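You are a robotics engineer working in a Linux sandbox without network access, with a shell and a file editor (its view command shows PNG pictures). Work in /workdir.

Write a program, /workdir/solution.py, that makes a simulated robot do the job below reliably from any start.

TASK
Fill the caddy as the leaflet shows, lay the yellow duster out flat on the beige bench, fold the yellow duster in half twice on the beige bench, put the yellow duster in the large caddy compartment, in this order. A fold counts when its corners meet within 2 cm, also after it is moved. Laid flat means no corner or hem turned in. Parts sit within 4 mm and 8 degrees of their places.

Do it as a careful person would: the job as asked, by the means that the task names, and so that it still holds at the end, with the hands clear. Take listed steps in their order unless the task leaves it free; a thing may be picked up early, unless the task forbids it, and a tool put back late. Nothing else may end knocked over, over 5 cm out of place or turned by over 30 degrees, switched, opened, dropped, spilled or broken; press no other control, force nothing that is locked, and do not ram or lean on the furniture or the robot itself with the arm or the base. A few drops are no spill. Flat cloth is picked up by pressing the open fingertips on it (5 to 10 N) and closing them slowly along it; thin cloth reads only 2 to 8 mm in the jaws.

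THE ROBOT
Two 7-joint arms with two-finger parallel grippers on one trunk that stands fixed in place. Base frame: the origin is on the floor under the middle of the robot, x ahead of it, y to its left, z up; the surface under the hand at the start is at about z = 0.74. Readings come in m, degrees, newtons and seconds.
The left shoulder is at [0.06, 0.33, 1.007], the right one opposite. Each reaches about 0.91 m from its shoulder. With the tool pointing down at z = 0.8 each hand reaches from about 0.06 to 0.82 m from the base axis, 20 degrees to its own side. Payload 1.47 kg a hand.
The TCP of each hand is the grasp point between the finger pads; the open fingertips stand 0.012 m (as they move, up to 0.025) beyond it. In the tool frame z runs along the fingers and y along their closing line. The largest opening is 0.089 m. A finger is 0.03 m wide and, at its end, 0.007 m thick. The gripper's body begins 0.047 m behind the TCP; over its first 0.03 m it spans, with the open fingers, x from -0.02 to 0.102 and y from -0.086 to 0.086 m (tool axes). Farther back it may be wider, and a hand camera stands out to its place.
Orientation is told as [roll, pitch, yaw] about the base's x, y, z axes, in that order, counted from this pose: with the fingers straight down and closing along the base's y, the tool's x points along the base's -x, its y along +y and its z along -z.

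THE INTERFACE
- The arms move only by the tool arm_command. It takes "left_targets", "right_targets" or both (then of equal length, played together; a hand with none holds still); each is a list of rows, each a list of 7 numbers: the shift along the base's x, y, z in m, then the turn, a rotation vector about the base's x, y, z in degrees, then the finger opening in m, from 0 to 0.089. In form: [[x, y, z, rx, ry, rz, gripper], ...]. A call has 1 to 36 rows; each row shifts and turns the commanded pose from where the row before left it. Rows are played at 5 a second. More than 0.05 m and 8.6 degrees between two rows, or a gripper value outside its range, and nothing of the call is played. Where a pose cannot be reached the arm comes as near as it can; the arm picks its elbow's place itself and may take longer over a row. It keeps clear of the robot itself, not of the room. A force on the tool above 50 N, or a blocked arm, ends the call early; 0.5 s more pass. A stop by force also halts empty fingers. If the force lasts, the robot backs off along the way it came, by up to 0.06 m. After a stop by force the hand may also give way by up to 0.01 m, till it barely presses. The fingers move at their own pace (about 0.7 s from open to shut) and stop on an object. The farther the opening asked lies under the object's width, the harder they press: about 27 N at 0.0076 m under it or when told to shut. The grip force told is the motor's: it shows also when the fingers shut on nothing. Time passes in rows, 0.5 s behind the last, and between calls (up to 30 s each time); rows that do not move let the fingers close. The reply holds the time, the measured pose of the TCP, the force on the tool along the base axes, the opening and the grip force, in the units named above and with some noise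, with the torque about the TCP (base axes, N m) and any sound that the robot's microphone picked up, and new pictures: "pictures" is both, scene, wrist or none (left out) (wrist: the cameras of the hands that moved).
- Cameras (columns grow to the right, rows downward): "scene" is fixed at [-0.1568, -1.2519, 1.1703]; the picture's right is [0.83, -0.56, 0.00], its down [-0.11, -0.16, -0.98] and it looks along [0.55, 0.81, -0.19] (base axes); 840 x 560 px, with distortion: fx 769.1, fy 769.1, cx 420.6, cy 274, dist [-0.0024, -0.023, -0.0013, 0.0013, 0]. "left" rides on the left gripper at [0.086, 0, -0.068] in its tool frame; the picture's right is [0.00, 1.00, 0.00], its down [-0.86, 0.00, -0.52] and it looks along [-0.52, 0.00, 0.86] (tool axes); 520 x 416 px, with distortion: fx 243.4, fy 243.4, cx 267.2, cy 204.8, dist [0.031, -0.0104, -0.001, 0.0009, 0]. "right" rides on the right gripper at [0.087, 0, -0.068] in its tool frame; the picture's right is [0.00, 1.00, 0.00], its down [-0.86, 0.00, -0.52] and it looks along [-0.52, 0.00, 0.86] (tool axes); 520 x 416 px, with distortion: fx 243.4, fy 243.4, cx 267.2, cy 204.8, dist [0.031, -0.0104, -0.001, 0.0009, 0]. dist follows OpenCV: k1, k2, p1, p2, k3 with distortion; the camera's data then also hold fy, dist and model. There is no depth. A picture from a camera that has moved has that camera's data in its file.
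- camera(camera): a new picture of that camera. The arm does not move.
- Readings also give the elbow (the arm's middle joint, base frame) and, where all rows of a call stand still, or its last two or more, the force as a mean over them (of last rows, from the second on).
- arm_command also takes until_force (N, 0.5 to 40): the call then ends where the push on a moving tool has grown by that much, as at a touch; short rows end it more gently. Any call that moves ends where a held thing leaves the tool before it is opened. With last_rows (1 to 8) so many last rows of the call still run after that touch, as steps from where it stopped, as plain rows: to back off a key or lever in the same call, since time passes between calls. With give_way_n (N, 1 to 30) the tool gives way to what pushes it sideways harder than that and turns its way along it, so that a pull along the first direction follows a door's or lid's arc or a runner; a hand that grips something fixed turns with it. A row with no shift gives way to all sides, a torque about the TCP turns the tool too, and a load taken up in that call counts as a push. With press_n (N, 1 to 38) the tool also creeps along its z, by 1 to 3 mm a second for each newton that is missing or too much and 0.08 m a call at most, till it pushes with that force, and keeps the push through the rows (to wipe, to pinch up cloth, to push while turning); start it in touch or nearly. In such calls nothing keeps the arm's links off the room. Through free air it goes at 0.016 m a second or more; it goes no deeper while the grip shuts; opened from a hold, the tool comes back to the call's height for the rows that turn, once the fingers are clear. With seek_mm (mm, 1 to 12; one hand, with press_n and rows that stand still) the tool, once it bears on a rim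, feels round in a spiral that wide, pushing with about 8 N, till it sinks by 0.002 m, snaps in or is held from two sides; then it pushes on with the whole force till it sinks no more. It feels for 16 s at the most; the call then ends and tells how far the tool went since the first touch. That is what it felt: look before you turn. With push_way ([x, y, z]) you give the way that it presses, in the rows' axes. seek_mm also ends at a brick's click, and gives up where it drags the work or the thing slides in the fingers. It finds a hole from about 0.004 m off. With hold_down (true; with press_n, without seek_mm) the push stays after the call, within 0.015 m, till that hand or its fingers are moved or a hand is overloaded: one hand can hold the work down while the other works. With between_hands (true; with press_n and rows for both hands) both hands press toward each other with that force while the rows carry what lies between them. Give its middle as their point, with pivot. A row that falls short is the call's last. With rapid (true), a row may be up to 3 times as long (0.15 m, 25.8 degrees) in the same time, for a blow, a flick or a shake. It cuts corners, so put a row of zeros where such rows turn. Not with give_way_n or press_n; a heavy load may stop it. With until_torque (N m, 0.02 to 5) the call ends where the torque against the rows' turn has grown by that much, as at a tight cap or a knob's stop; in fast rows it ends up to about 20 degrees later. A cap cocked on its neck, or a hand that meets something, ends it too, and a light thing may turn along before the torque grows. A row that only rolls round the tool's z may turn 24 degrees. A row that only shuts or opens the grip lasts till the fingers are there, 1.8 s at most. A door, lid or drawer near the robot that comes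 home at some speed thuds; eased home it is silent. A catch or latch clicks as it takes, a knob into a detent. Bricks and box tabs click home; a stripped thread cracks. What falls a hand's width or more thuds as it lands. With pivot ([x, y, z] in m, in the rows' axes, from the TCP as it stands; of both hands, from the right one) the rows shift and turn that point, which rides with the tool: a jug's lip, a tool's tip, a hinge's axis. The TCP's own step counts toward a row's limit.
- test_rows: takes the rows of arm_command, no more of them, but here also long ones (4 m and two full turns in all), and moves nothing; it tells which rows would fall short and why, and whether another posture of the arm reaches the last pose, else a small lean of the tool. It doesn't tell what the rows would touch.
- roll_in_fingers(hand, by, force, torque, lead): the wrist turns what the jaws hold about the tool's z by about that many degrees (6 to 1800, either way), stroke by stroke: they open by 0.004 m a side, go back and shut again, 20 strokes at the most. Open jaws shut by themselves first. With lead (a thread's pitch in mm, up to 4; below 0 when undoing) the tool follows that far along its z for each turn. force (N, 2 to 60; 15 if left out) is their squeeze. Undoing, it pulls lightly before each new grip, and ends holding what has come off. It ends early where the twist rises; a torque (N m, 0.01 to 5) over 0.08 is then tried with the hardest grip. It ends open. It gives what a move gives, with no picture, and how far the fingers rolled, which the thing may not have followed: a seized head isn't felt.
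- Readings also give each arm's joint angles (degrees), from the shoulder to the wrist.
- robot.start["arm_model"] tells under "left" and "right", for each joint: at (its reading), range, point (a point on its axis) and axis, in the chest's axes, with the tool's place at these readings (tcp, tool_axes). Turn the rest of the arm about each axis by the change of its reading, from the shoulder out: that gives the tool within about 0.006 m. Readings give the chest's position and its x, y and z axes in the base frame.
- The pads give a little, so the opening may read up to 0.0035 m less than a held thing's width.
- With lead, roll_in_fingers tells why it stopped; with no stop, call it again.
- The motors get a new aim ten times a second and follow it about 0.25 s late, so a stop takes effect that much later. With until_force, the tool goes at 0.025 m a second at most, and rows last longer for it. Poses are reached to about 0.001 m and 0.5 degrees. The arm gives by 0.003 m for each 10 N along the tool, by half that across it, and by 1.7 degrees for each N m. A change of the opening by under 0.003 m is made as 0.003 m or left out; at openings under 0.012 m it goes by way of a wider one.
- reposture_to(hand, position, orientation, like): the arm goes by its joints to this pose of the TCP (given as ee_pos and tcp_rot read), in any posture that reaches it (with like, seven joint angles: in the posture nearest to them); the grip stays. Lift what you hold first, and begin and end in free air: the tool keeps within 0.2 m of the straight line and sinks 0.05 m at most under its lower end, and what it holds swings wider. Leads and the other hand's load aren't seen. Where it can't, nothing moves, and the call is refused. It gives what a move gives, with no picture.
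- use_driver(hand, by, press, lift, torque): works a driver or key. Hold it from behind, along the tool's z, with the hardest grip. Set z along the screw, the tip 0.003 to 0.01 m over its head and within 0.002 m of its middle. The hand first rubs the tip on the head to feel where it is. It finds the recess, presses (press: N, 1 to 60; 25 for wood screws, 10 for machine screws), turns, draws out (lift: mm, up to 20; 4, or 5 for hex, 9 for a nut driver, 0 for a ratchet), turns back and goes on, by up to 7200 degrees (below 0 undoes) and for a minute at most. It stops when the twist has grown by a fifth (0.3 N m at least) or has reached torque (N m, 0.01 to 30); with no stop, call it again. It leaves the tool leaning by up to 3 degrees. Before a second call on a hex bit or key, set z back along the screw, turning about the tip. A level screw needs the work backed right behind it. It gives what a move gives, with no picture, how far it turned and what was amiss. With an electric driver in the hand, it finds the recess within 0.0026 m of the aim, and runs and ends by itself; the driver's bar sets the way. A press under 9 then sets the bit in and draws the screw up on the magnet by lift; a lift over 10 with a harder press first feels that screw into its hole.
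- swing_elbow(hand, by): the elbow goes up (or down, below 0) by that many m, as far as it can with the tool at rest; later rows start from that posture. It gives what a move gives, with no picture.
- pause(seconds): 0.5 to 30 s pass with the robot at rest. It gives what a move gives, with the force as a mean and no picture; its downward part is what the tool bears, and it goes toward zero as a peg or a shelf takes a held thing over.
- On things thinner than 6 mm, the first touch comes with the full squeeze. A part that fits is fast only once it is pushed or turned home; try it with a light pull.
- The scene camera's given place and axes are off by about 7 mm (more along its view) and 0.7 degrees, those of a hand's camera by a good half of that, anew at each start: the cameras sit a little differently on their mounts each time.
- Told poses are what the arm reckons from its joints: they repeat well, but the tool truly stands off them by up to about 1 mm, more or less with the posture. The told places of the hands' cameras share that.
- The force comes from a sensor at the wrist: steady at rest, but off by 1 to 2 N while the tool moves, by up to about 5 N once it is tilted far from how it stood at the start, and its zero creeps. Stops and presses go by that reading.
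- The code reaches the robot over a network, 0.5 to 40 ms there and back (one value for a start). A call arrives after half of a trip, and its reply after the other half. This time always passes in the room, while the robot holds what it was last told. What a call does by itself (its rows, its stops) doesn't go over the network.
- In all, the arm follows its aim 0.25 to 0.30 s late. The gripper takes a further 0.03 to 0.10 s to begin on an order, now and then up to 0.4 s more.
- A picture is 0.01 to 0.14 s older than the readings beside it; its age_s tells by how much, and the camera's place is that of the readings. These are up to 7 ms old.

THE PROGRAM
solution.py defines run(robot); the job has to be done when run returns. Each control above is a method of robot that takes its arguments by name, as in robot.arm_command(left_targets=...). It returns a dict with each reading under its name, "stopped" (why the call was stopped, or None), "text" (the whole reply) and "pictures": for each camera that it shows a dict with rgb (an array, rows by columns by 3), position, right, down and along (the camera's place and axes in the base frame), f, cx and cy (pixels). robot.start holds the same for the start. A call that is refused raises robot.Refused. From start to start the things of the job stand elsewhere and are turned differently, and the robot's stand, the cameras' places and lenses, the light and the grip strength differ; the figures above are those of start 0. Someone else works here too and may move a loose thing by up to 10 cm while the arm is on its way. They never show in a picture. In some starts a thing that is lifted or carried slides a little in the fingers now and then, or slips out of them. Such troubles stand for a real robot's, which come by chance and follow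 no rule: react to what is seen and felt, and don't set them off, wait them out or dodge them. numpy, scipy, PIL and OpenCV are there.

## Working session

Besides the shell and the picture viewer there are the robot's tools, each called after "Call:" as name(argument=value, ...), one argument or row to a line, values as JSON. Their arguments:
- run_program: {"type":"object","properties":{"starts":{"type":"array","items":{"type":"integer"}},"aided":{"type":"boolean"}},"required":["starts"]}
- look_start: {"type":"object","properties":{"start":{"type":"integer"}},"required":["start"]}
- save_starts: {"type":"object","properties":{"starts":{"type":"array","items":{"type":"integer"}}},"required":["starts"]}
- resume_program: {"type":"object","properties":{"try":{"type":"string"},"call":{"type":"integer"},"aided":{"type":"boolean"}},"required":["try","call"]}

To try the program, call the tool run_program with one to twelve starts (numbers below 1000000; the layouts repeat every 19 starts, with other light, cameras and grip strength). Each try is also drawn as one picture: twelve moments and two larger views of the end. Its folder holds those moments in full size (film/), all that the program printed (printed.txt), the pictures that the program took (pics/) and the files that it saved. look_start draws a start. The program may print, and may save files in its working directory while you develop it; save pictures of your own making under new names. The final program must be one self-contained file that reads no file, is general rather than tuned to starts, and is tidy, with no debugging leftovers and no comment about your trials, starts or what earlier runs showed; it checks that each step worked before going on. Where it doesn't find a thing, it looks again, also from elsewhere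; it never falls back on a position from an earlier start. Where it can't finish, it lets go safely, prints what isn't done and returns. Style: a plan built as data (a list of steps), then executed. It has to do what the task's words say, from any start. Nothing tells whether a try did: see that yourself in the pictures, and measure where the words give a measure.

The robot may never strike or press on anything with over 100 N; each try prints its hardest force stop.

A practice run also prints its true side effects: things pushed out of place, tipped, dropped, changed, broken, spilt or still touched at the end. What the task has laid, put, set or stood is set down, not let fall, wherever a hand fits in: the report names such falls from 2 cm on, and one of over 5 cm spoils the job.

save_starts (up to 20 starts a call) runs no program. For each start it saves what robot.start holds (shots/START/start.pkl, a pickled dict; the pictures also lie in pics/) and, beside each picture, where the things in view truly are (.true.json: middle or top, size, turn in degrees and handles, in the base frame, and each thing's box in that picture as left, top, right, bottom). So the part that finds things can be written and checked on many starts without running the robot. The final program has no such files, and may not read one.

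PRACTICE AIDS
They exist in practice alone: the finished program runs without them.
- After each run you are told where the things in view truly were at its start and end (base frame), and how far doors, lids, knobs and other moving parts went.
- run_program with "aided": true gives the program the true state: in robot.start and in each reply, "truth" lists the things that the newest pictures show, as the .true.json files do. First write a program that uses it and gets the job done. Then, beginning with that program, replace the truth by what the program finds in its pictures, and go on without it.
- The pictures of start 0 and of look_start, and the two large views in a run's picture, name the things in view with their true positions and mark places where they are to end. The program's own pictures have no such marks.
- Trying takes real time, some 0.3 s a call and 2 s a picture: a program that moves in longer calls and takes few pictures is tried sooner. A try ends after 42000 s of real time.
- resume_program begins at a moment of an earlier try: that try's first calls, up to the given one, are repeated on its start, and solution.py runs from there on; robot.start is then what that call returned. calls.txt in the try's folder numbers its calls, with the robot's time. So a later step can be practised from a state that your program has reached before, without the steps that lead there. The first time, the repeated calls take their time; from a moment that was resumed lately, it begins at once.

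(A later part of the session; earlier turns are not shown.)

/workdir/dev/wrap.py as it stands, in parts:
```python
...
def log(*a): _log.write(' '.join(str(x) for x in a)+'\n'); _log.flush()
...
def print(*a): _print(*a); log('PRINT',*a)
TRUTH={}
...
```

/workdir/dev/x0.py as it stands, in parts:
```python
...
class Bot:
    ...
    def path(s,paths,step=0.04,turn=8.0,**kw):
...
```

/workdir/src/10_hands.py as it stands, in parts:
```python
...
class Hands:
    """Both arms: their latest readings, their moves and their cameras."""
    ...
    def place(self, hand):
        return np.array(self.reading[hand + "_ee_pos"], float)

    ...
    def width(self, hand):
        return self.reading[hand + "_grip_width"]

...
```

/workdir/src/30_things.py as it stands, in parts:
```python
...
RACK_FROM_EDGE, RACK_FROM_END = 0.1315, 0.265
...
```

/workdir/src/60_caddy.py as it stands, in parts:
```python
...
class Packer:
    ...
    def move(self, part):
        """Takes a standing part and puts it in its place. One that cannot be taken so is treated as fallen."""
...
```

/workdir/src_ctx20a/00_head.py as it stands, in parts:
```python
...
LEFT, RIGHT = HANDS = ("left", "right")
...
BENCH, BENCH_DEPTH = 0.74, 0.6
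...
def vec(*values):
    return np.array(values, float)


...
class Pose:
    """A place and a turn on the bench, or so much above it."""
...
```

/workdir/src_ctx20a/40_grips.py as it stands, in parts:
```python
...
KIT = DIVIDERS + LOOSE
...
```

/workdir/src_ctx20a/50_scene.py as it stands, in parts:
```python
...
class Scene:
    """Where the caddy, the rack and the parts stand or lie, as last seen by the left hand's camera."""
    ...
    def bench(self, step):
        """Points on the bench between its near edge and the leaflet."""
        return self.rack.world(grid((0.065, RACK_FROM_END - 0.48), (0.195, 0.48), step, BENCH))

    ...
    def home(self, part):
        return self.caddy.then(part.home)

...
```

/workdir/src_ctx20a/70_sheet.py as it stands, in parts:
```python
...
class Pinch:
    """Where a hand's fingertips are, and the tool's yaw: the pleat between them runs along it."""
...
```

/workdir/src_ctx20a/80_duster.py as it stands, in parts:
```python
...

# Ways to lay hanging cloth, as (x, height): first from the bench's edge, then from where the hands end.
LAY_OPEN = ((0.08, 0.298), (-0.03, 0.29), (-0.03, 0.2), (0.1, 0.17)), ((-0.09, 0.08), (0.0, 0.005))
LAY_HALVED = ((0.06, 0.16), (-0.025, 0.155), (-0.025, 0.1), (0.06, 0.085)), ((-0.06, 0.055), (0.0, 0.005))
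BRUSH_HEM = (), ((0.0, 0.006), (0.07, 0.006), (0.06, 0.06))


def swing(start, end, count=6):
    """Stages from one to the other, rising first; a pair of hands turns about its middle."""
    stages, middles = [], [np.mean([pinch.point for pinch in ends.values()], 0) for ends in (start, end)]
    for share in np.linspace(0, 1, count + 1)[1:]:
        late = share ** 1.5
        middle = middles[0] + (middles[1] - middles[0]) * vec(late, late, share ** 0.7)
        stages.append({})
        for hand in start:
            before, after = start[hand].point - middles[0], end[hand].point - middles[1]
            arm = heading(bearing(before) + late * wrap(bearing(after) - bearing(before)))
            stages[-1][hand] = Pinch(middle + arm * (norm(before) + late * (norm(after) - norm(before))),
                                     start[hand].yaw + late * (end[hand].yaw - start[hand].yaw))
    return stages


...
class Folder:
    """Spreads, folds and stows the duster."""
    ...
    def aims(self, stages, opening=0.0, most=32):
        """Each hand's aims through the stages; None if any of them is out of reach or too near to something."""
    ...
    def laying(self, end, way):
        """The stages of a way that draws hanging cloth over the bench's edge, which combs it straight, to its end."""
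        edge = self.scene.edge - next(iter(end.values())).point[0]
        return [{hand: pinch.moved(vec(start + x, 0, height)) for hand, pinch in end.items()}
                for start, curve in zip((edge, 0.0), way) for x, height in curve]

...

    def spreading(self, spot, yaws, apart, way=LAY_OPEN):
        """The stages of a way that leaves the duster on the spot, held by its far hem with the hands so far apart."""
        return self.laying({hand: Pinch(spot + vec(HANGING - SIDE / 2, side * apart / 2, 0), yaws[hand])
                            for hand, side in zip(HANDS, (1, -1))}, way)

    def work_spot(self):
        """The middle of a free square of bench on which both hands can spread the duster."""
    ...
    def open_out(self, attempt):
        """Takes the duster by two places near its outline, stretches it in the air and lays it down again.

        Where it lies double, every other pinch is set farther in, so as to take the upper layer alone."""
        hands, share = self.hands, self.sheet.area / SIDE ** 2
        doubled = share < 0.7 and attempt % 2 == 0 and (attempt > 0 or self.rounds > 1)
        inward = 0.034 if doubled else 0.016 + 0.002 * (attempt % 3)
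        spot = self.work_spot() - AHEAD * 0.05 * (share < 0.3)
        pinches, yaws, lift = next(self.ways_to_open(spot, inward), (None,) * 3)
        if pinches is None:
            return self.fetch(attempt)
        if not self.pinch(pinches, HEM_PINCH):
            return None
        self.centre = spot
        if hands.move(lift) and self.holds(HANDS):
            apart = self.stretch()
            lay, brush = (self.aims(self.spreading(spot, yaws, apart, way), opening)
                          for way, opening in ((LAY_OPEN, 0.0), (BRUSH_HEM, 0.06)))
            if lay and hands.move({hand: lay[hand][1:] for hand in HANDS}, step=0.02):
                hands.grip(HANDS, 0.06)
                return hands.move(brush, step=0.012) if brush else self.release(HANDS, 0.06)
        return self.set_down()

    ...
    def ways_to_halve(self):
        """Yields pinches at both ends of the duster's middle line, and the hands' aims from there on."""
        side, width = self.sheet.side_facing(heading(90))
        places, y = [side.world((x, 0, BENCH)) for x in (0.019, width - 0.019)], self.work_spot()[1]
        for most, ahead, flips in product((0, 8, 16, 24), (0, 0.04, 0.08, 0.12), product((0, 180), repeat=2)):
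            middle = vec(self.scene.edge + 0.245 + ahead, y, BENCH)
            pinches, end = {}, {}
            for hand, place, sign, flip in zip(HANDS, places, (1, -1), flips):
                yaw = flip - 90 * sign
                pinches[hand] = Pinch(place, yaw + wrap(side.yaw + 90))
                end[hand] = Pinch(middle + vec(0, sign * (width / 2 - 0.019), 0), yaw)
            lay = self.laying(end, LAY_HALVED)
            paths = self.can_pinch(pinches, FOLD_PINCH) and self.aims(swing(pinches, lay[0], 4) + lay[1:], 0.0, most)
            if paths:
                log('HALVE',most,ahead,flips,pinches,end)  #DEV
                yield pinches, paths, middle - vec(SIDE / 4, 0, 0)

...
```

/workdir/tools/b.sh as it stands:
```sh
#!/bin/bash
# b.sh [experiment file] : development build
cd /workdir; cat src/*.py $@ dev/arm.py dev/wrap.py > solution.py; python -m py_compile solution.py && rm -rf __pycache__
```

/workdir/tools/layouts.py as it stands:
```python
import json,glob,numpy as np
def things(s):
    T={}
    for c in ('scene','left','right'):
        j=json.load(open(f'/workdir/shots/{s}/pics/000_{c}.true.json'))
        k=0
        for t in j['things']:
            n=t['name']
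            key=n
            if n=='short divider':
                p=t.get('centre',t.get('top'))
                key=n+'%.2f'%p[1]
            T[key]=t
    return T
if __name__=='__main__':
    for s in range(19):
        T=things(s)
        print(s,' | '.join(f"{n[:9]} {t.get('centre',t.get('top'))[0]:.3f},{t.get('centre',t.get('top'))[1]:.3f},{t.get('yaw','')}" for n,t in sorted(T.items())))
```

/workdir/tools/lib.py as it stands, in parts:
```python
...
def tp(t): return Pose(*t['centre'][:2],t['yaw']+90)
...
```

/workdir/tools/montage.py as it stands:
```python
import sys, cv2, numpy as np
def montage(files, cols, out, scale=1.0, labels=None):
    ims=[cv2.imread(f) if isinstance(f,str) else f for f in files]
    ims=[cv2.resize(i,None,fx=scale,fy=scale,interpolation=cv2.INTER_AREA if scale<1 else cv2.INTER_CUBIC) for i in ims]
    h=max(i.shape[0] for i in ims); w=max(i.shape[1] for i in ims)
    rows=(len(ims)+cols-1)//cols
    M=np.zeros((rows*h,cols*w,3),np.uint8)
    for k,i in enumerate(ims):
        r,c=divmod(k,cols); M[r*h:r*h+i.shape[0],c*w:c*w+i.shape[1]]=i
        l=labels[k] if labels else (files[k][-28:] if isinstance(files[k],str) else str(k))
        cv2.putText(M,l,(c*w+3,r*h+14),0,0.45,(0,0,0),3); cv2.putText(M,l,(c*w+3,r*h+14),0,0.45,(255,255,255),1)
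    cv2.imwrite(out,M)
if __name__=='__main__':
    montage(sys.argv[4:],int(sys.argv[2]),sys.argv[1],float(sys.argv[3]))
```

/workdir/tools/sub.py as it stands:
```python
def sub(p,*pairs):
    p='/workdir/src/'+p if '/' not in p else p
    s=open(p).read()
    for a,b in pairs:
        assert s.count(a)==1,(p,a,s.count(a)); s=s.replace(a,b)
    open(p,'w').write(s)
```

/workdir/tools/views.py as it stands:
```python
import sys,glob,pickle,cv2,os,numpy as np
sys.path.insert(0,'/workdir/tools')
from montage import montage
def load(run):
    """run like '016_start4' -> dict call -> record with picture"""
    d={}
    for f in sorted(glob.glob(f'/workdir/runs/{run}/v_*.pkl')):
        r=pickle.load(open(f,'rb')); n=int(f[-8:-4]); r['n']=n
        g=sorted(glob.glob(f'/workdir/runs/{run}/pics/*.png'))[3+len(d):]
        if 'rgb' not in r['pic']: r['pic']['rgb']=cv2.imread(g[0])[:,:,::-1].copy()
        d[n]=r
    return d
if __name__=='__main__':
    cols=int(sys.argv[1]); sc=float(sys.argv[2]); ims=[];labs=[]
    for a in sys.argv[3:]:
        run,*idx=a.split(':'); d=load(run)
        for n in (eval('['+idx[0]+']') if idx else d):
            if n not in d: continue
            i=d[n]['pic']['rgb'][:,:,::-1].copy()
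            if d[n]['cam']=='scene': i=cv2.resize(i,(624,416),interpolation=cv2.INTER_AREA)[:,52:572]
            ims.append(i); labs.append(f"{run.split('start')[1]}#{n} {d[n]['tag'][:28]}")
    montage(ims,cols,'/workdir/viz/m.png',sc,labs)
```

View /workdir/viz/m.png

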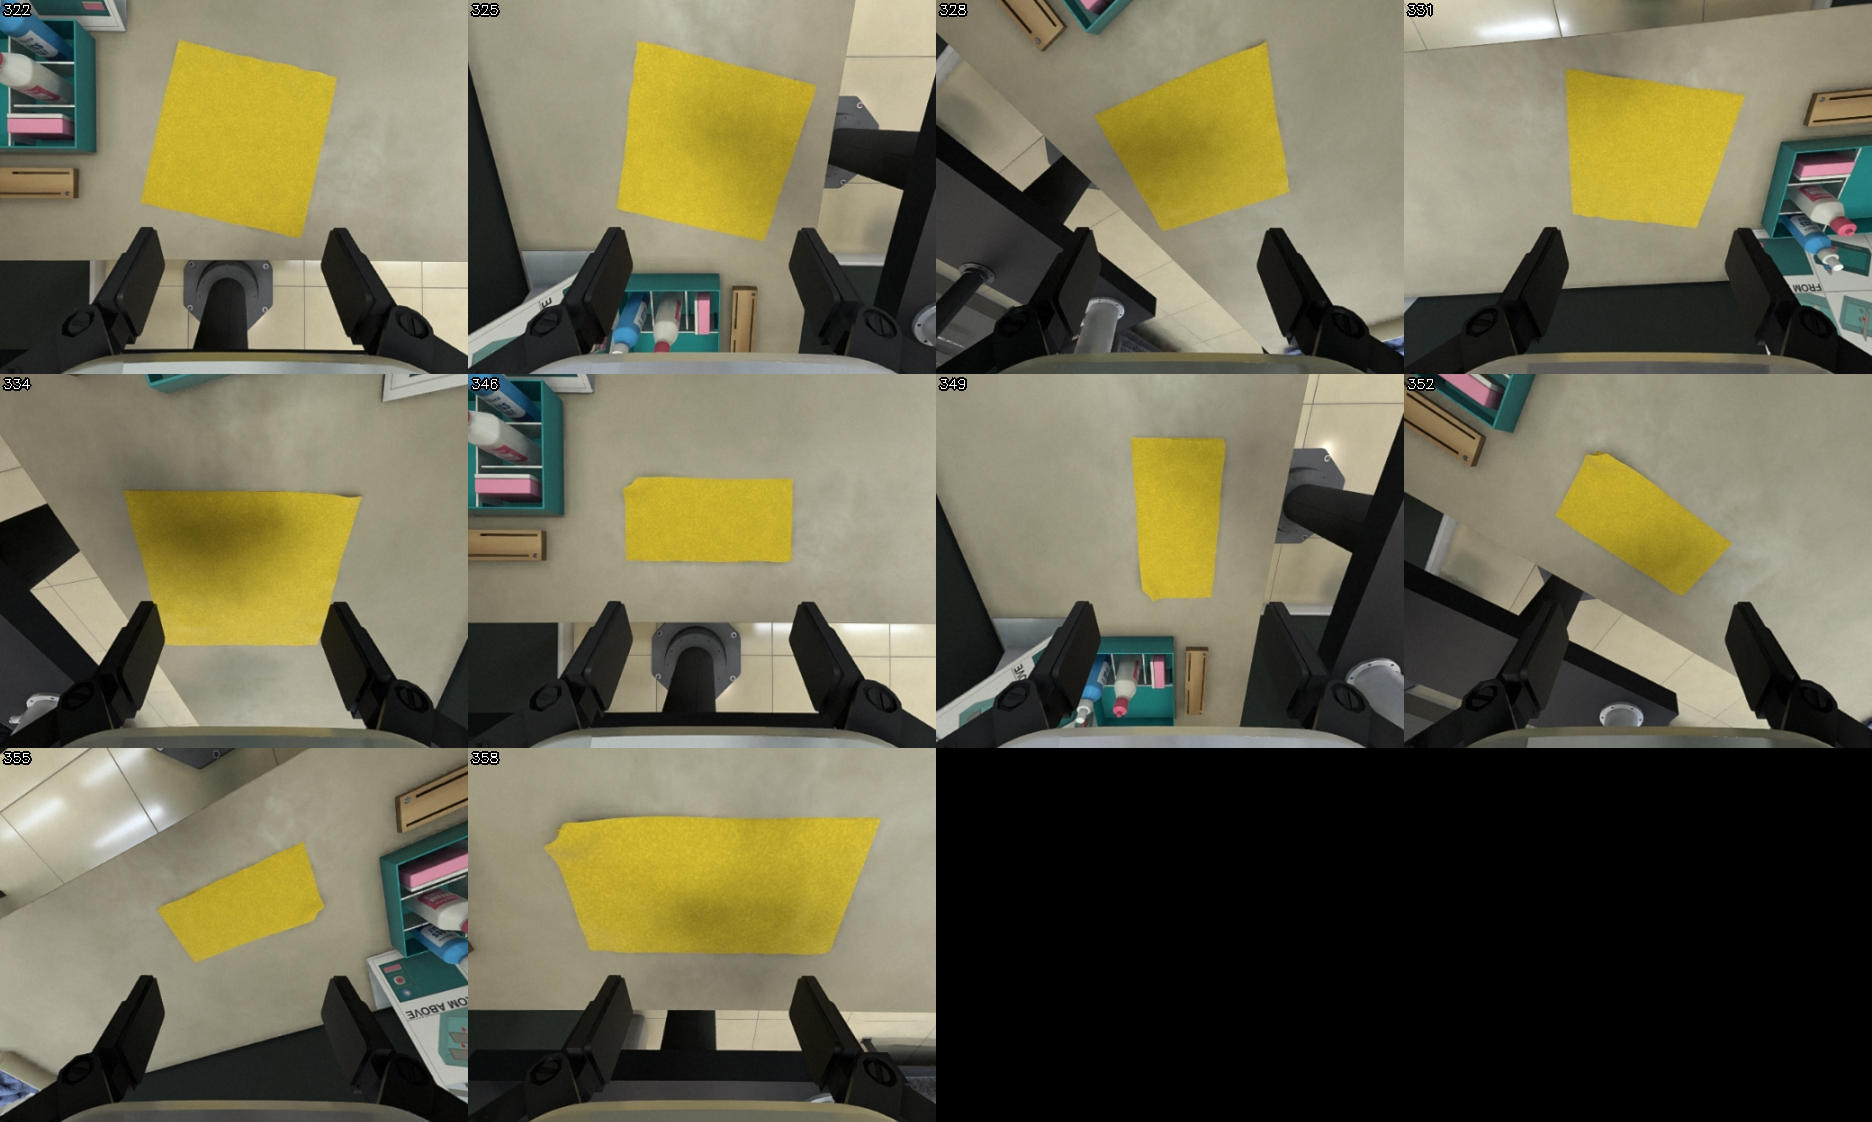

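```bash
cd /workdir && cat > dev/t.py <<'E'
def corners(H,tag):
    H.robot.camera(camera='scene'); t=TRUTH.get('yellow duster')
    print(tag,np.round((H.place(LEFT)+H.place(RIGHT))*500-(0,0,740)).astype(int).tolist(),np.round((np.array(t['own_corners'])-(0,0,0.741))*1000).astype(int).tolist())
def run(robot):
    H=Hands(robot)
    print([(H.place(h).tolist(),H.reading[h+'_tcp_rot'],H.width(h)) for h in HANDS]); corners(H,'now')
E
tools/b.sh dev/t.py
```

```text
(no output)
```

Call:
resume_program(
  try="105_start582",
  call=338,
  aided=true,
)

```text
start 582: the program ran to its end; ended at 521 s after 1 calls; force stops 0; side effects: duster is still touched; picture: runs/125_start582/film.png
truly, at the start (base frame, m): caddy middle [0.67, 0.36, 0.765], turned -90.0 degrees; long divider middle [0.494, 0.36, 0.765], turned -90.0 degrees; short divider middle [0.529, 0.426, 0.765], turned -90.0 degrees; short divider middle [0.529, 0.294, 0.765], turned -90.0 degrees; glass spray bottle middle [0.592, 0.572, 0.816], turned -27.0 degrees; cream cleaner bottle middle [0.42, 0.539, 0.811], turned -168.0 degrees; pink sponge middle [0.424, 0.184, 0.77], turned -71.0 degrees; yellow duster middle [0.63, -0.079, 0.755], its own corners [[0.724, -0.023, 0.741], [0.755, -0.11, 0.741], [0.509, -0.161, 0.741], [0.584, 0.029, 0.741]], 39% lying open; beige bench top [0.68, -0.33, 0.74], turned -90.0 degrees; large caddy compartment top [0.67, 0.414, 0.743], turned -90.0 degrees; leaflet middle [0.884, 0.36, 0.873], turned -90.0 degrees
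truly, at the end (base frame, m): caddy middle [0.671, 0.36, 0.765], turned -90.0 degrees; long divider middle [0.671, 0.314, 0.766], turned -180.0 degrees; short divider middle [0.637, 0.258, 0.766], turned 90.0 degrees; short divider middle [0.706, 0.259, 0.766], turned -90.0 degrees; glass spray bottle middle [0.74, 0.259, 0.82], turned -92.0 degrees; cream cleaner bottle middle [0.671, 0.261, 0.815], turned -92.0 degrees; pink sponge middle [0.604, 0.26, 0.774], turned -90.0 degrees; yellow duster middle [0.562, -0.06, 0.742], its own corners [[0.491, 0.094, 0.741], [0.491, -0.209, 0.742], [0.493, -0.214, 0.741], [0.532, 0.052, 0.741]], 50% lying open; beige bench top [0.68, -0.33, 0.74], turned -90.0 degrees; large caddy compartment top [0.671, 0.414, 0.743], turned -90.0 degrees; leaflet middle [0.884, 0.36, 0.873], turned -90.0 degrees
[([0.6232, 0.0731, 0.767], [-0.3, 0.0, -89.6], 0.0023), ([0.6246, -0.1915, 0.7669], [-0.1, 0.0, 90.0], 0.0032)]
now [624, -59, 27] [[491, 94, 0], [492, -209, 1], [493, -214, 0], [532, 52, 0]]
```

Call:
resume_program(
  try="105_start582",
  call=336,
  aided=true,
)

```text
start 582: the program ran to its end; ended at 511 s after 1 calls; force stops 0; side effects: duster is still touched; picture: runs/126_start582/film.png
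truly, at the start (base frame, m): caddy middle [0.67, 0.36, 0.765], turned -90.0 degrees; long divider middle [0.494, 0.36, 0.765], turned -90.0 degrees; short divider middle [0.529, 0.426, 0.765], turned -90.0 degrees; short divider middle [0.529, 0.294, 0.765], turned -90.0 degrees; glass spray bottle middle [0.592, 0.572, 0.816], turned -27.0 degrees; cream cleaner bottle middle [0.42, 0.539, 0.811], turned -168.0 degrees; pink sponge middle [0.424, 0.184, 0.77], turned -71.0 degrees; yellow duster middle [0.63, -0.079, 0.755], its own corners [[0.724, -0.023, 0.741], [0.755, -0.11, 0.741], [0.509, -0.161, 0.741], [0.584, 0.029, 0.741]], 39% lying open; beige bench top [0.68, -0.33, 0.74], turned -90.0 degrees; large caddy compartment top [0.67, 0.414, 0.743], turned -90.0 degrees; leaflet middle [0.884, 0.36, 0.873], turned -90.0 degrees
truly, at the end (base frame, m): caddy middle [0.671, 0.36, 0.765], turned -90.0 degrees; long divider middle [0.671, 0.314, 0.766], turned -180.0 degrees; short divider middle [0.637, 0.258, 0.766], turned 90.0 degrees; short divider middle [0.706, 0.259, 0.766], turned -90.0 degrees; glass spray bottle middle [0.74, 0.259, 0.82], turned -92.0 degrees; cream cleaner bottle middle [0.671, 0.261, 0.815], turned -92.0 degrees; pink sponge middle [0.604, 0.26, 0.774], turned -90.0 degrees; yellow duster middle [0.595, -0.057, 0.742], its own corners [[0.502, 0.123, 0.741], [0.436, -0.176, 0.741], [0.688, -0.235, 0.741], [0.755, 0.062, 0.743]], 88% lying open; beige bench top [0.68, -0.33, 0.74], turned -90.0 degrees; large caddy compartment top [0.671, 0.414, 0.743], turned -90.0 degrees; leaflet middle [0.884, 0.36, 0.873], turned -90.0 degrees
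[([0.6222, 0.0725, 0.766], [0.5, 0.0, -102.6], 0.0048), ([0.5656, -0.1832, 0.7662], [-0.4, -0.4, 77.6], 0.0032)]
now [594, -55, 26] [[502, 123, 0], [436, -176, 0], [688, -235, 0], [755, 62, 2]]
```

```bash
cd /workdir && cat > dev/t.py <<'E'
def corners(H,tag):
    H.robot.camera(camera='scene'); t=TRUTH.get('yellow duster')
    print(tag,np.round((H.place(LEFT)+H.place(RIGHT))*500-(380,0,762)).astype(int).tolist(),np.round((np.array(t['own_corners'])-(0.38,0,0.741))*1000).astype(int).tolist())
STAGED=True
def run(robot):
    H=Hands(robot); S=Scene(H); F=Folder(H,S)
    for h in HANDS: H.aim[h].opening=0.0
    S.caddy,S.rack=Pose(0.671,0.36,0),Pose(0.5115,0.36,0); H.walls = vec(S.edge + BENCH_DEPTH, S.rack.y + RACK_FROM_END + 0.015)
    pinches={LEFT:Pinch(vec(0.6222,0.0725,BENCH),-102.6),RIGHT:Pinch(vec(0.5656,-0.1832,BENCH),77.6)}
    end={LEFT:Pinch(vec(0.624,0.0731,BENCH),-90),RIGHT:Pinch(vec(0.624,-0.1915,BENCH),90)}
    lay=F.laying(end,LAY_HALVED); paths=F.aims(swing(pinches,lay[0],4)+lay[1:],0.0,0)
    n=len(paths[LEFT]); cuts=[0,4,5,6,7,n] if STAGED else [0,n]
    for a,b in pairwise(cuts):
        H.move({h:paths[h][a:b] for h in HANDS},step=0.017); corners(H,b)
E
tools/b.sh dev/t.py
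```

```text
(no output)
```

Call:
resume_program(
  try="105_start582",
  call=336,
  aided=true,
)

```text
start 582: the program ran to its end; ended at 523 s after 10 calls; force stops 0; side effects: duster is still touched; picture: runs/127_start582/film.png
truly, at the start (base frame, m): caddy middle [0.67, 0.36, 0.765], turned -90.0 degrees; long divider middle [0.494, 0.36, 0.765], turned -90.0 degrees; short divider middle [0.529, 0.426, 0.765], turned -90.0 degrees; short divider middle [0.529, 0.294, 0.765], turned -90.0 degrees; glass spray bottle middle [0.592, 0.572, 0.816], turned -27.0 degrees; cream cleaner bottle middle [0.42, 0.539, 0.811], turned -168.0 degrees; pink sponge middle [0.424, 0.184, 0.77], turned -71.0 degrees; yellow duster middle [0.63, -0.079, 0.755], its own corners [[0.724, -0.023, 0.741], [0.755, -0.11, 0.741], [0.509, -0.161, 0.741], [0.584, 0.029, 0.741]], 39% lying open; beige bench top [0.68, -0.33, 0.74], turned -90.0 degrees; large caddy compartment top [0.67, 0.414, 0.743], turned -90.0 degrees; leaflet middle [0.884, 0.36, 0.873], turned -90.0 degrees
truly, at the end (base frame, m): caddy middle [0.671, 0.36, 0.765], turned -90.0 degrees; long divider middle [0.671, 0.314, 0.766], turned -180.0 degrees; short divider middle [0.637, 0.258, 0.766], turned 90.0 degrees; pink sponge middle [0.604, 0.26, 0.774], turned -90.0 degrees; yellow duster middle [0.563, -0.06, 0.743], its own corners [[0.492, 0.095, 0.741], [0.491, -0.209, 0.742], [0.493, -0.213, 0.741], [0.535, 0.054, 0.741]], 49% lying open; beige bench top [0.68, -0.33, 0.74], turned -90.0 degrees; leaflet middle [0.884, 0.36, 0.873], turned -90.0 degrees
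4 [59, -59, 157] [[51, 95, 23], [62, -209, 21], [71, -212, 20], [96, 84, 26]]
5 [-26, -59, 157] [[-52, 93, 27], [-34, -209, 21], [-26, -212, 18], [8, 83, 26]]
6 [-25, -59, 103] [[-46, 94, -31], [-23, -209, -34], [-16, -212, -36], [-3, 68, 10]]
7 [60, -59, 87] [[-29, 94, -8], [-20, -208, -16], [-19, -212, -19], [12, 54, 1]]
9 [244, -59, 8] [[112, 95, 0], [111, -209, 1], [113, -213, 0], [155, 54, 0]]
```

```bash
cd /workdir && cat > /tmp/feas.py <<'E'
import sys; sys.path.insert(0,'tools')
from lib import *
import lib
class R: pass
for k in range(19):
    r=R(); r.start=pickle.load(open(f'shots/{k}/start.pkl','rb'))
    T=layout(k); H=Hands(r); S=Scene(H); F=Folder(H,S)
    S.caddy=tp(T['caddy']); L=T['long divider']['centre']; S.rack=Pose(L[0]+0.0175,L[1],0); H.walls = vec(S.edge + BENCH_DEPTH, S.rack.y + RACK_FROM_END + 0.015)
    for p in KIT: S.where[p]=S.home(p)
    spot=F.work_spot(); out=[]
    for back in (0.025,0.04,0.055,0.07):
        way=((0.06, 0.16), (-back, 0.155), (-back, 0.095), (0.06, 0.085)), LAY_HALVED[1]
        end={h:Pinch(vec(S.edge+0.245,spot[1]+s*0.132,BENCH),-90*s) for h,s in zip(HANDS,(1,-1))}
        a=next((m for m in (0,4,8,12,16,24) if F.aims(F.laying(end,way),0.0,m)),None)
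        way=((0.08, 0.298), (-back, 0.29), (-back, 0.2), (0.1, 0.17)),LAY_OPEN[1]
        b=next((m for m in (0,4,8,12,16,24,32) if F.aims(F.spreading(spot,{LEFT:-90,RIGHT:90},0.2,way),0.0,m)),None)
        out.append((a,b))
    print(k,round(S.edge,3),np.round(spot[:2],2),out)
E
python /tmp/feas.py
```

```text
0 0.38 [ 0.57 -0.16] [(0, 8), (0, 8), (0, 8), (0, 8)]
1 0.23 [ 0.5 -0.1] [(12, 0), (16, 0), (24, 0), (24, 4)]
2 0.38 [ 0.57 -0.  ] [(0, 0), (0, 0), (0, 0), (0, 0)]
3 0.28 [ 0.5 -0. ] [(0, 0), (0, 0), (0, 0), (0, 0)]
4 0.33 [ 0.52 -0.06] [(0, 0), (0, 0), (0, 0), (0, 0)]
5 0.43 [ 0.62 -0.02] [(0, 4), (0, 4), (0, 4), (0, 4)]
6 0.23 [ 0.5  -0.22] [(24, 8), (24, 8), (24, None), (None, None)]
7 0.38 [ 0.57 -0.06] [(0, 0), (0, 0), (0, 0), (0, 0)]
8 0.43 [ 0.62 -0.02] [(0, 4), (0, 4), (0, 4), (0, 4)]
9 0.28 [ 0.5  -0.08] [(4, 0), (8, 0), (8, 0), (12, 0)]
10 0.43 [ 0.62 -0.02] [(0, 4), (0, 4), (0, 4), (0, 4)]
11 0.33 [ 0.52 -0.02] [(0, 0), (0, 0), (0, 0), (0, 0)]
12 0.38 [ 0.57 -0.06] [(0, 0), (0, 0), (0, 0), (0, 0)]
13 0.28 [ 0.5 -0. ] [(0, 0), (0, 0), (0, 0), (0, 0)]
14 0.23 [ 0.5  -0.06] [(8, 0), (12, 0), (12, 0), (16, 0)]
15 0.33 [ 0.52 -0.02] [(0, 0), (0, 0), (0, 0), (0, 0)]
16 0.23 [ 0.5 -0. ] [(0, 0), (4, 0), (4, 0), (4, 0)]
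17 0.23 [ 0.5  -0.16] [(24, 4), (24, 8), (24, 8), (None, None)]
18 0.38 [ 0.57 -0.06] [(0, 0), (0, 0), (0, 0), (0, 0)]
```

```bash
cd /workdir && for r in $(ls runs | cut -c1-3 | uniq | tail -60); do n=$(cat runs/${r}_*/log.txt 2>/dev/null | grep -c "^PAIR"); m=$(cat runs/${r}_*/log.txt 2>/dev/null | grep -c "^HALVE"); [ $n -gt 0 ] && echo "$r tries $(ls -d runs/${r}_* | wc -l) pairs $n halves $m $(ls -d runs/${r}_* | head -1)"; done | tail -12
python - <<'E'
import sys; sys.path.insert(0,'tools')
from sub import sub
sub('80_duster.py',
('''LAY_HALVED = ((0.06, 0.16), (-0.025, 0.155), (-0.025, 0.1), (0.06, 0.085)), ((-0.06, 0.055), (0.0, 0.005))
BRUSH_HEM = (), ((0.0, 0.006), (0.07, 0.006), (0.06, 0.06))
''','''BRUSH_HEM = (), ((0.0, 0.006), (0.07, 0.006), (0.06, 0.06))

# Doubled cloth goes down as far off the edge as reach allows, or a corner that flares out lands on the bench.
LAY_HALVED = [(((0.06, 0.16), (-off, 0.155), (-off, 0.095), (0.06, 0.085)), ((-0.06, 0.055), (0.0, 0.005)))
              for off in (0.065, 0.05, 0.03)]
'''),
('''        for most, ahead, flips in product((0, 8, 16, 24), (0, 0.04, 0.08, 0.12), product((0, 180), repeat=2)):
''','''        for way, most, ahead, *flips in product(LAY_HALVED, (0, 8, 16, 24), (0, 0.04, 0.08, 0.12), (0, 180), (0, 180)):
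'''),
("lay = self.laying(end, LAY_HALVED)","lay = self.laying(end, way)"),
("log('HALVE',most,","log('HALVE',way[0][1],most,"))
E
sed -i 's/F.laying(end,LAY_HALVED)/F.laying(end,LAY_HALVED[0])/' dev/t.py; tools/b.sh dev/t.py
```

```text
082 tries 10 pairs 178 halves 21 runs/082_start300
083 tries 6 pairs 53 halves 0 runs/083_start300
084 tries 10 pairs 36 halves 13 runs/084_start400
085 tries 8 pairs 81 halves 11 runs/085_start404
087 tries 10 pairs 28 halves 10 runs/087_start342
089 tries 12 pairs 35 halves 13 runs/089_start508
090 tries 10 pairs 14 halves 7 runs/090_start521
091 tries 12 pairs 35 halves 13 runs/091_start540
093 tries 8 pairs 22 halves 9 runs/093_start541
095 tries 1 pairs 23 halves 3 runs/095_start541
097 tries 4 pairs 11 halves 4 runs/097_start570
104 tries 4 pairs 6 halves 3 runs/104_start560
```

Call:
resume_program(
  try="105_start582",
  call=336,
  aided=true,
)

```text
start 582: the program ran to its end; ended at 524 s after 10 calls; force stops 0; side effects: duster is still touched; picture: runs/128_start582/film.png
truly, at the start (base frame, m): caddy middle [0.67, 0.36, 0.765], turned -90.0 degrees; long divider middle [0.494, 0.36, 0.765], turned -90.0 degrees; short divider middle [0.529, 0.426, 0.765], turned -90.0 degrees; short divider middle [0.529, 0.294, 0.765], turned -90.0 degrees; glass spray bottle middle [0.592, 0.572, 0.816], turned -27.0 degrees; cream cleaner bottle middle [0.42, 0.539, 0.811], turned -168.0 degrees; pink sponge middle [0.424, 0.184, 0.77], turned -71.0 degrees; yellow duster middle [0.63, -0.079, 0.755], its own corners [[0.724, -0.023, 0.741], [0.755, -0.11, 0.741], [0.509, -0.161, 0.741], [0.584, 0.029, 0.741]], 39% lying open; beige bench top [0.68, -0.33, 0.74], turned -90.0 degrees; large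 caddy compartment top [0.67, 0.414, 0.743], turned -90.0 degrees; leaflet middle [0.884, 0.36, 0.873], turned -90.0 degrees
truly, at the end (base frame, m): caddy middle [0.671, 0.36, 0.765], turned -90.0 degrees; long divider middle [0.671, 0.314, 0.766], turned -180.0 degrees; short divider middle [0.637, 0.258, 0.766], turned 90.0 degrees; pink sponge middle [0.604, 0.26, 0.774], turned -90.0 degrees; yellow duster middle [0.562, -0.059, 0.743], its own corners [[0.493, 0.096, 0.743], [0.491, -0.208, 0.742], [0.492, -0.212, 0.741], [0.497, 0.093, 0.741]], 49% lying open; beige bench top [0.68, -0.33, 0.74], turned -90.0 degrees; leaflet middle [0.884, 0.36, 0.873], turned -90.0 degrees
4 [59, -59, 157] [[51, 95, 23], [62, -209, 21], [71, -212, 20], [96, 84, 26]]
5 [-65, -59, 158] [[-89, 93, 25], [-73, -209, 22], [-62, -213, 20], [-32, 83, 24]]
6 [-65, -59, 98] [[-79, 95, -36], [-65, -208, -39], [-56, -212, -41], [-32, 85, -35]]
7 [60, -59, 87] [[-27, 96, -9], [-21, -207, -17], [-19, -211, -19], [-23, 93, -8]]
9 [244, -59, 7] [[113, 96, 2], [111, -208, 1], [112, -212, 0], [117, 93, 0]]
```

```bash
cd /workdir && python - <<'E'
import sys; sys.path.insert(0,'tools')
from sub import sub
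s=open('src/80_duster.py').read()
a=s.index('# Ways to lay hanging'); b=s.index('\n\ndef swing')
s=s[:a]+'''# Ways to lay hanging cloth, as (x, height): first from the bench's edge, then from where the hands end.
# It goes down as far off the edge as reach allows, since a corner that flares out would land on the bench.
OFF_EDGE = (0.065, 0.05, 0.03)
LAY_OPEN = [(((0.08, 0.298), (-off, 0.29), (-off, 0.2), (0.1, 0.17)), ((-0.09, 0.08), (0.0, 0.005)))
            for off in OFF_EDGE]
LAY_HALVED = [(((0.06, 0.16), (-off, 0.155), (-off, 0.095), (0.06, 0.085)), ((-0.06, 0.055), (0.0, 0.005)))
              for off in OFF_EDGE]
BRUSH_HEM = (), ((0.0, 0.006), (0.07, 0.006), (0.06, 0.06))
'''+s[b:]
open('src/80_duster.py','w').write(s)
sub('80_duster.py',("way=LAY_OPEN):","way=LAY_OPEN[-1]):"),
('''            lay, brush = (self.aims(self.spreading(spot, yaws, apart, way), opening)
                          for way, opening in ((LAY_OPEN, 0.0), (BRUSH_HEM, 0.06)))
''','''            lay = next(filter(None, (self.aims(self.spreading(spot, yaws, apart, way)) for way in LAY_OPEN)), None)
            brush = self.aims(self.spreading(spot, yaws, apart, BRUSH_HEM), 0.06)
'''))
E
sed -i 's/\[7:\]/[8:12]/' dev/e.py; tools/b.sh dev/e.py
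```

```text
(no output)
```

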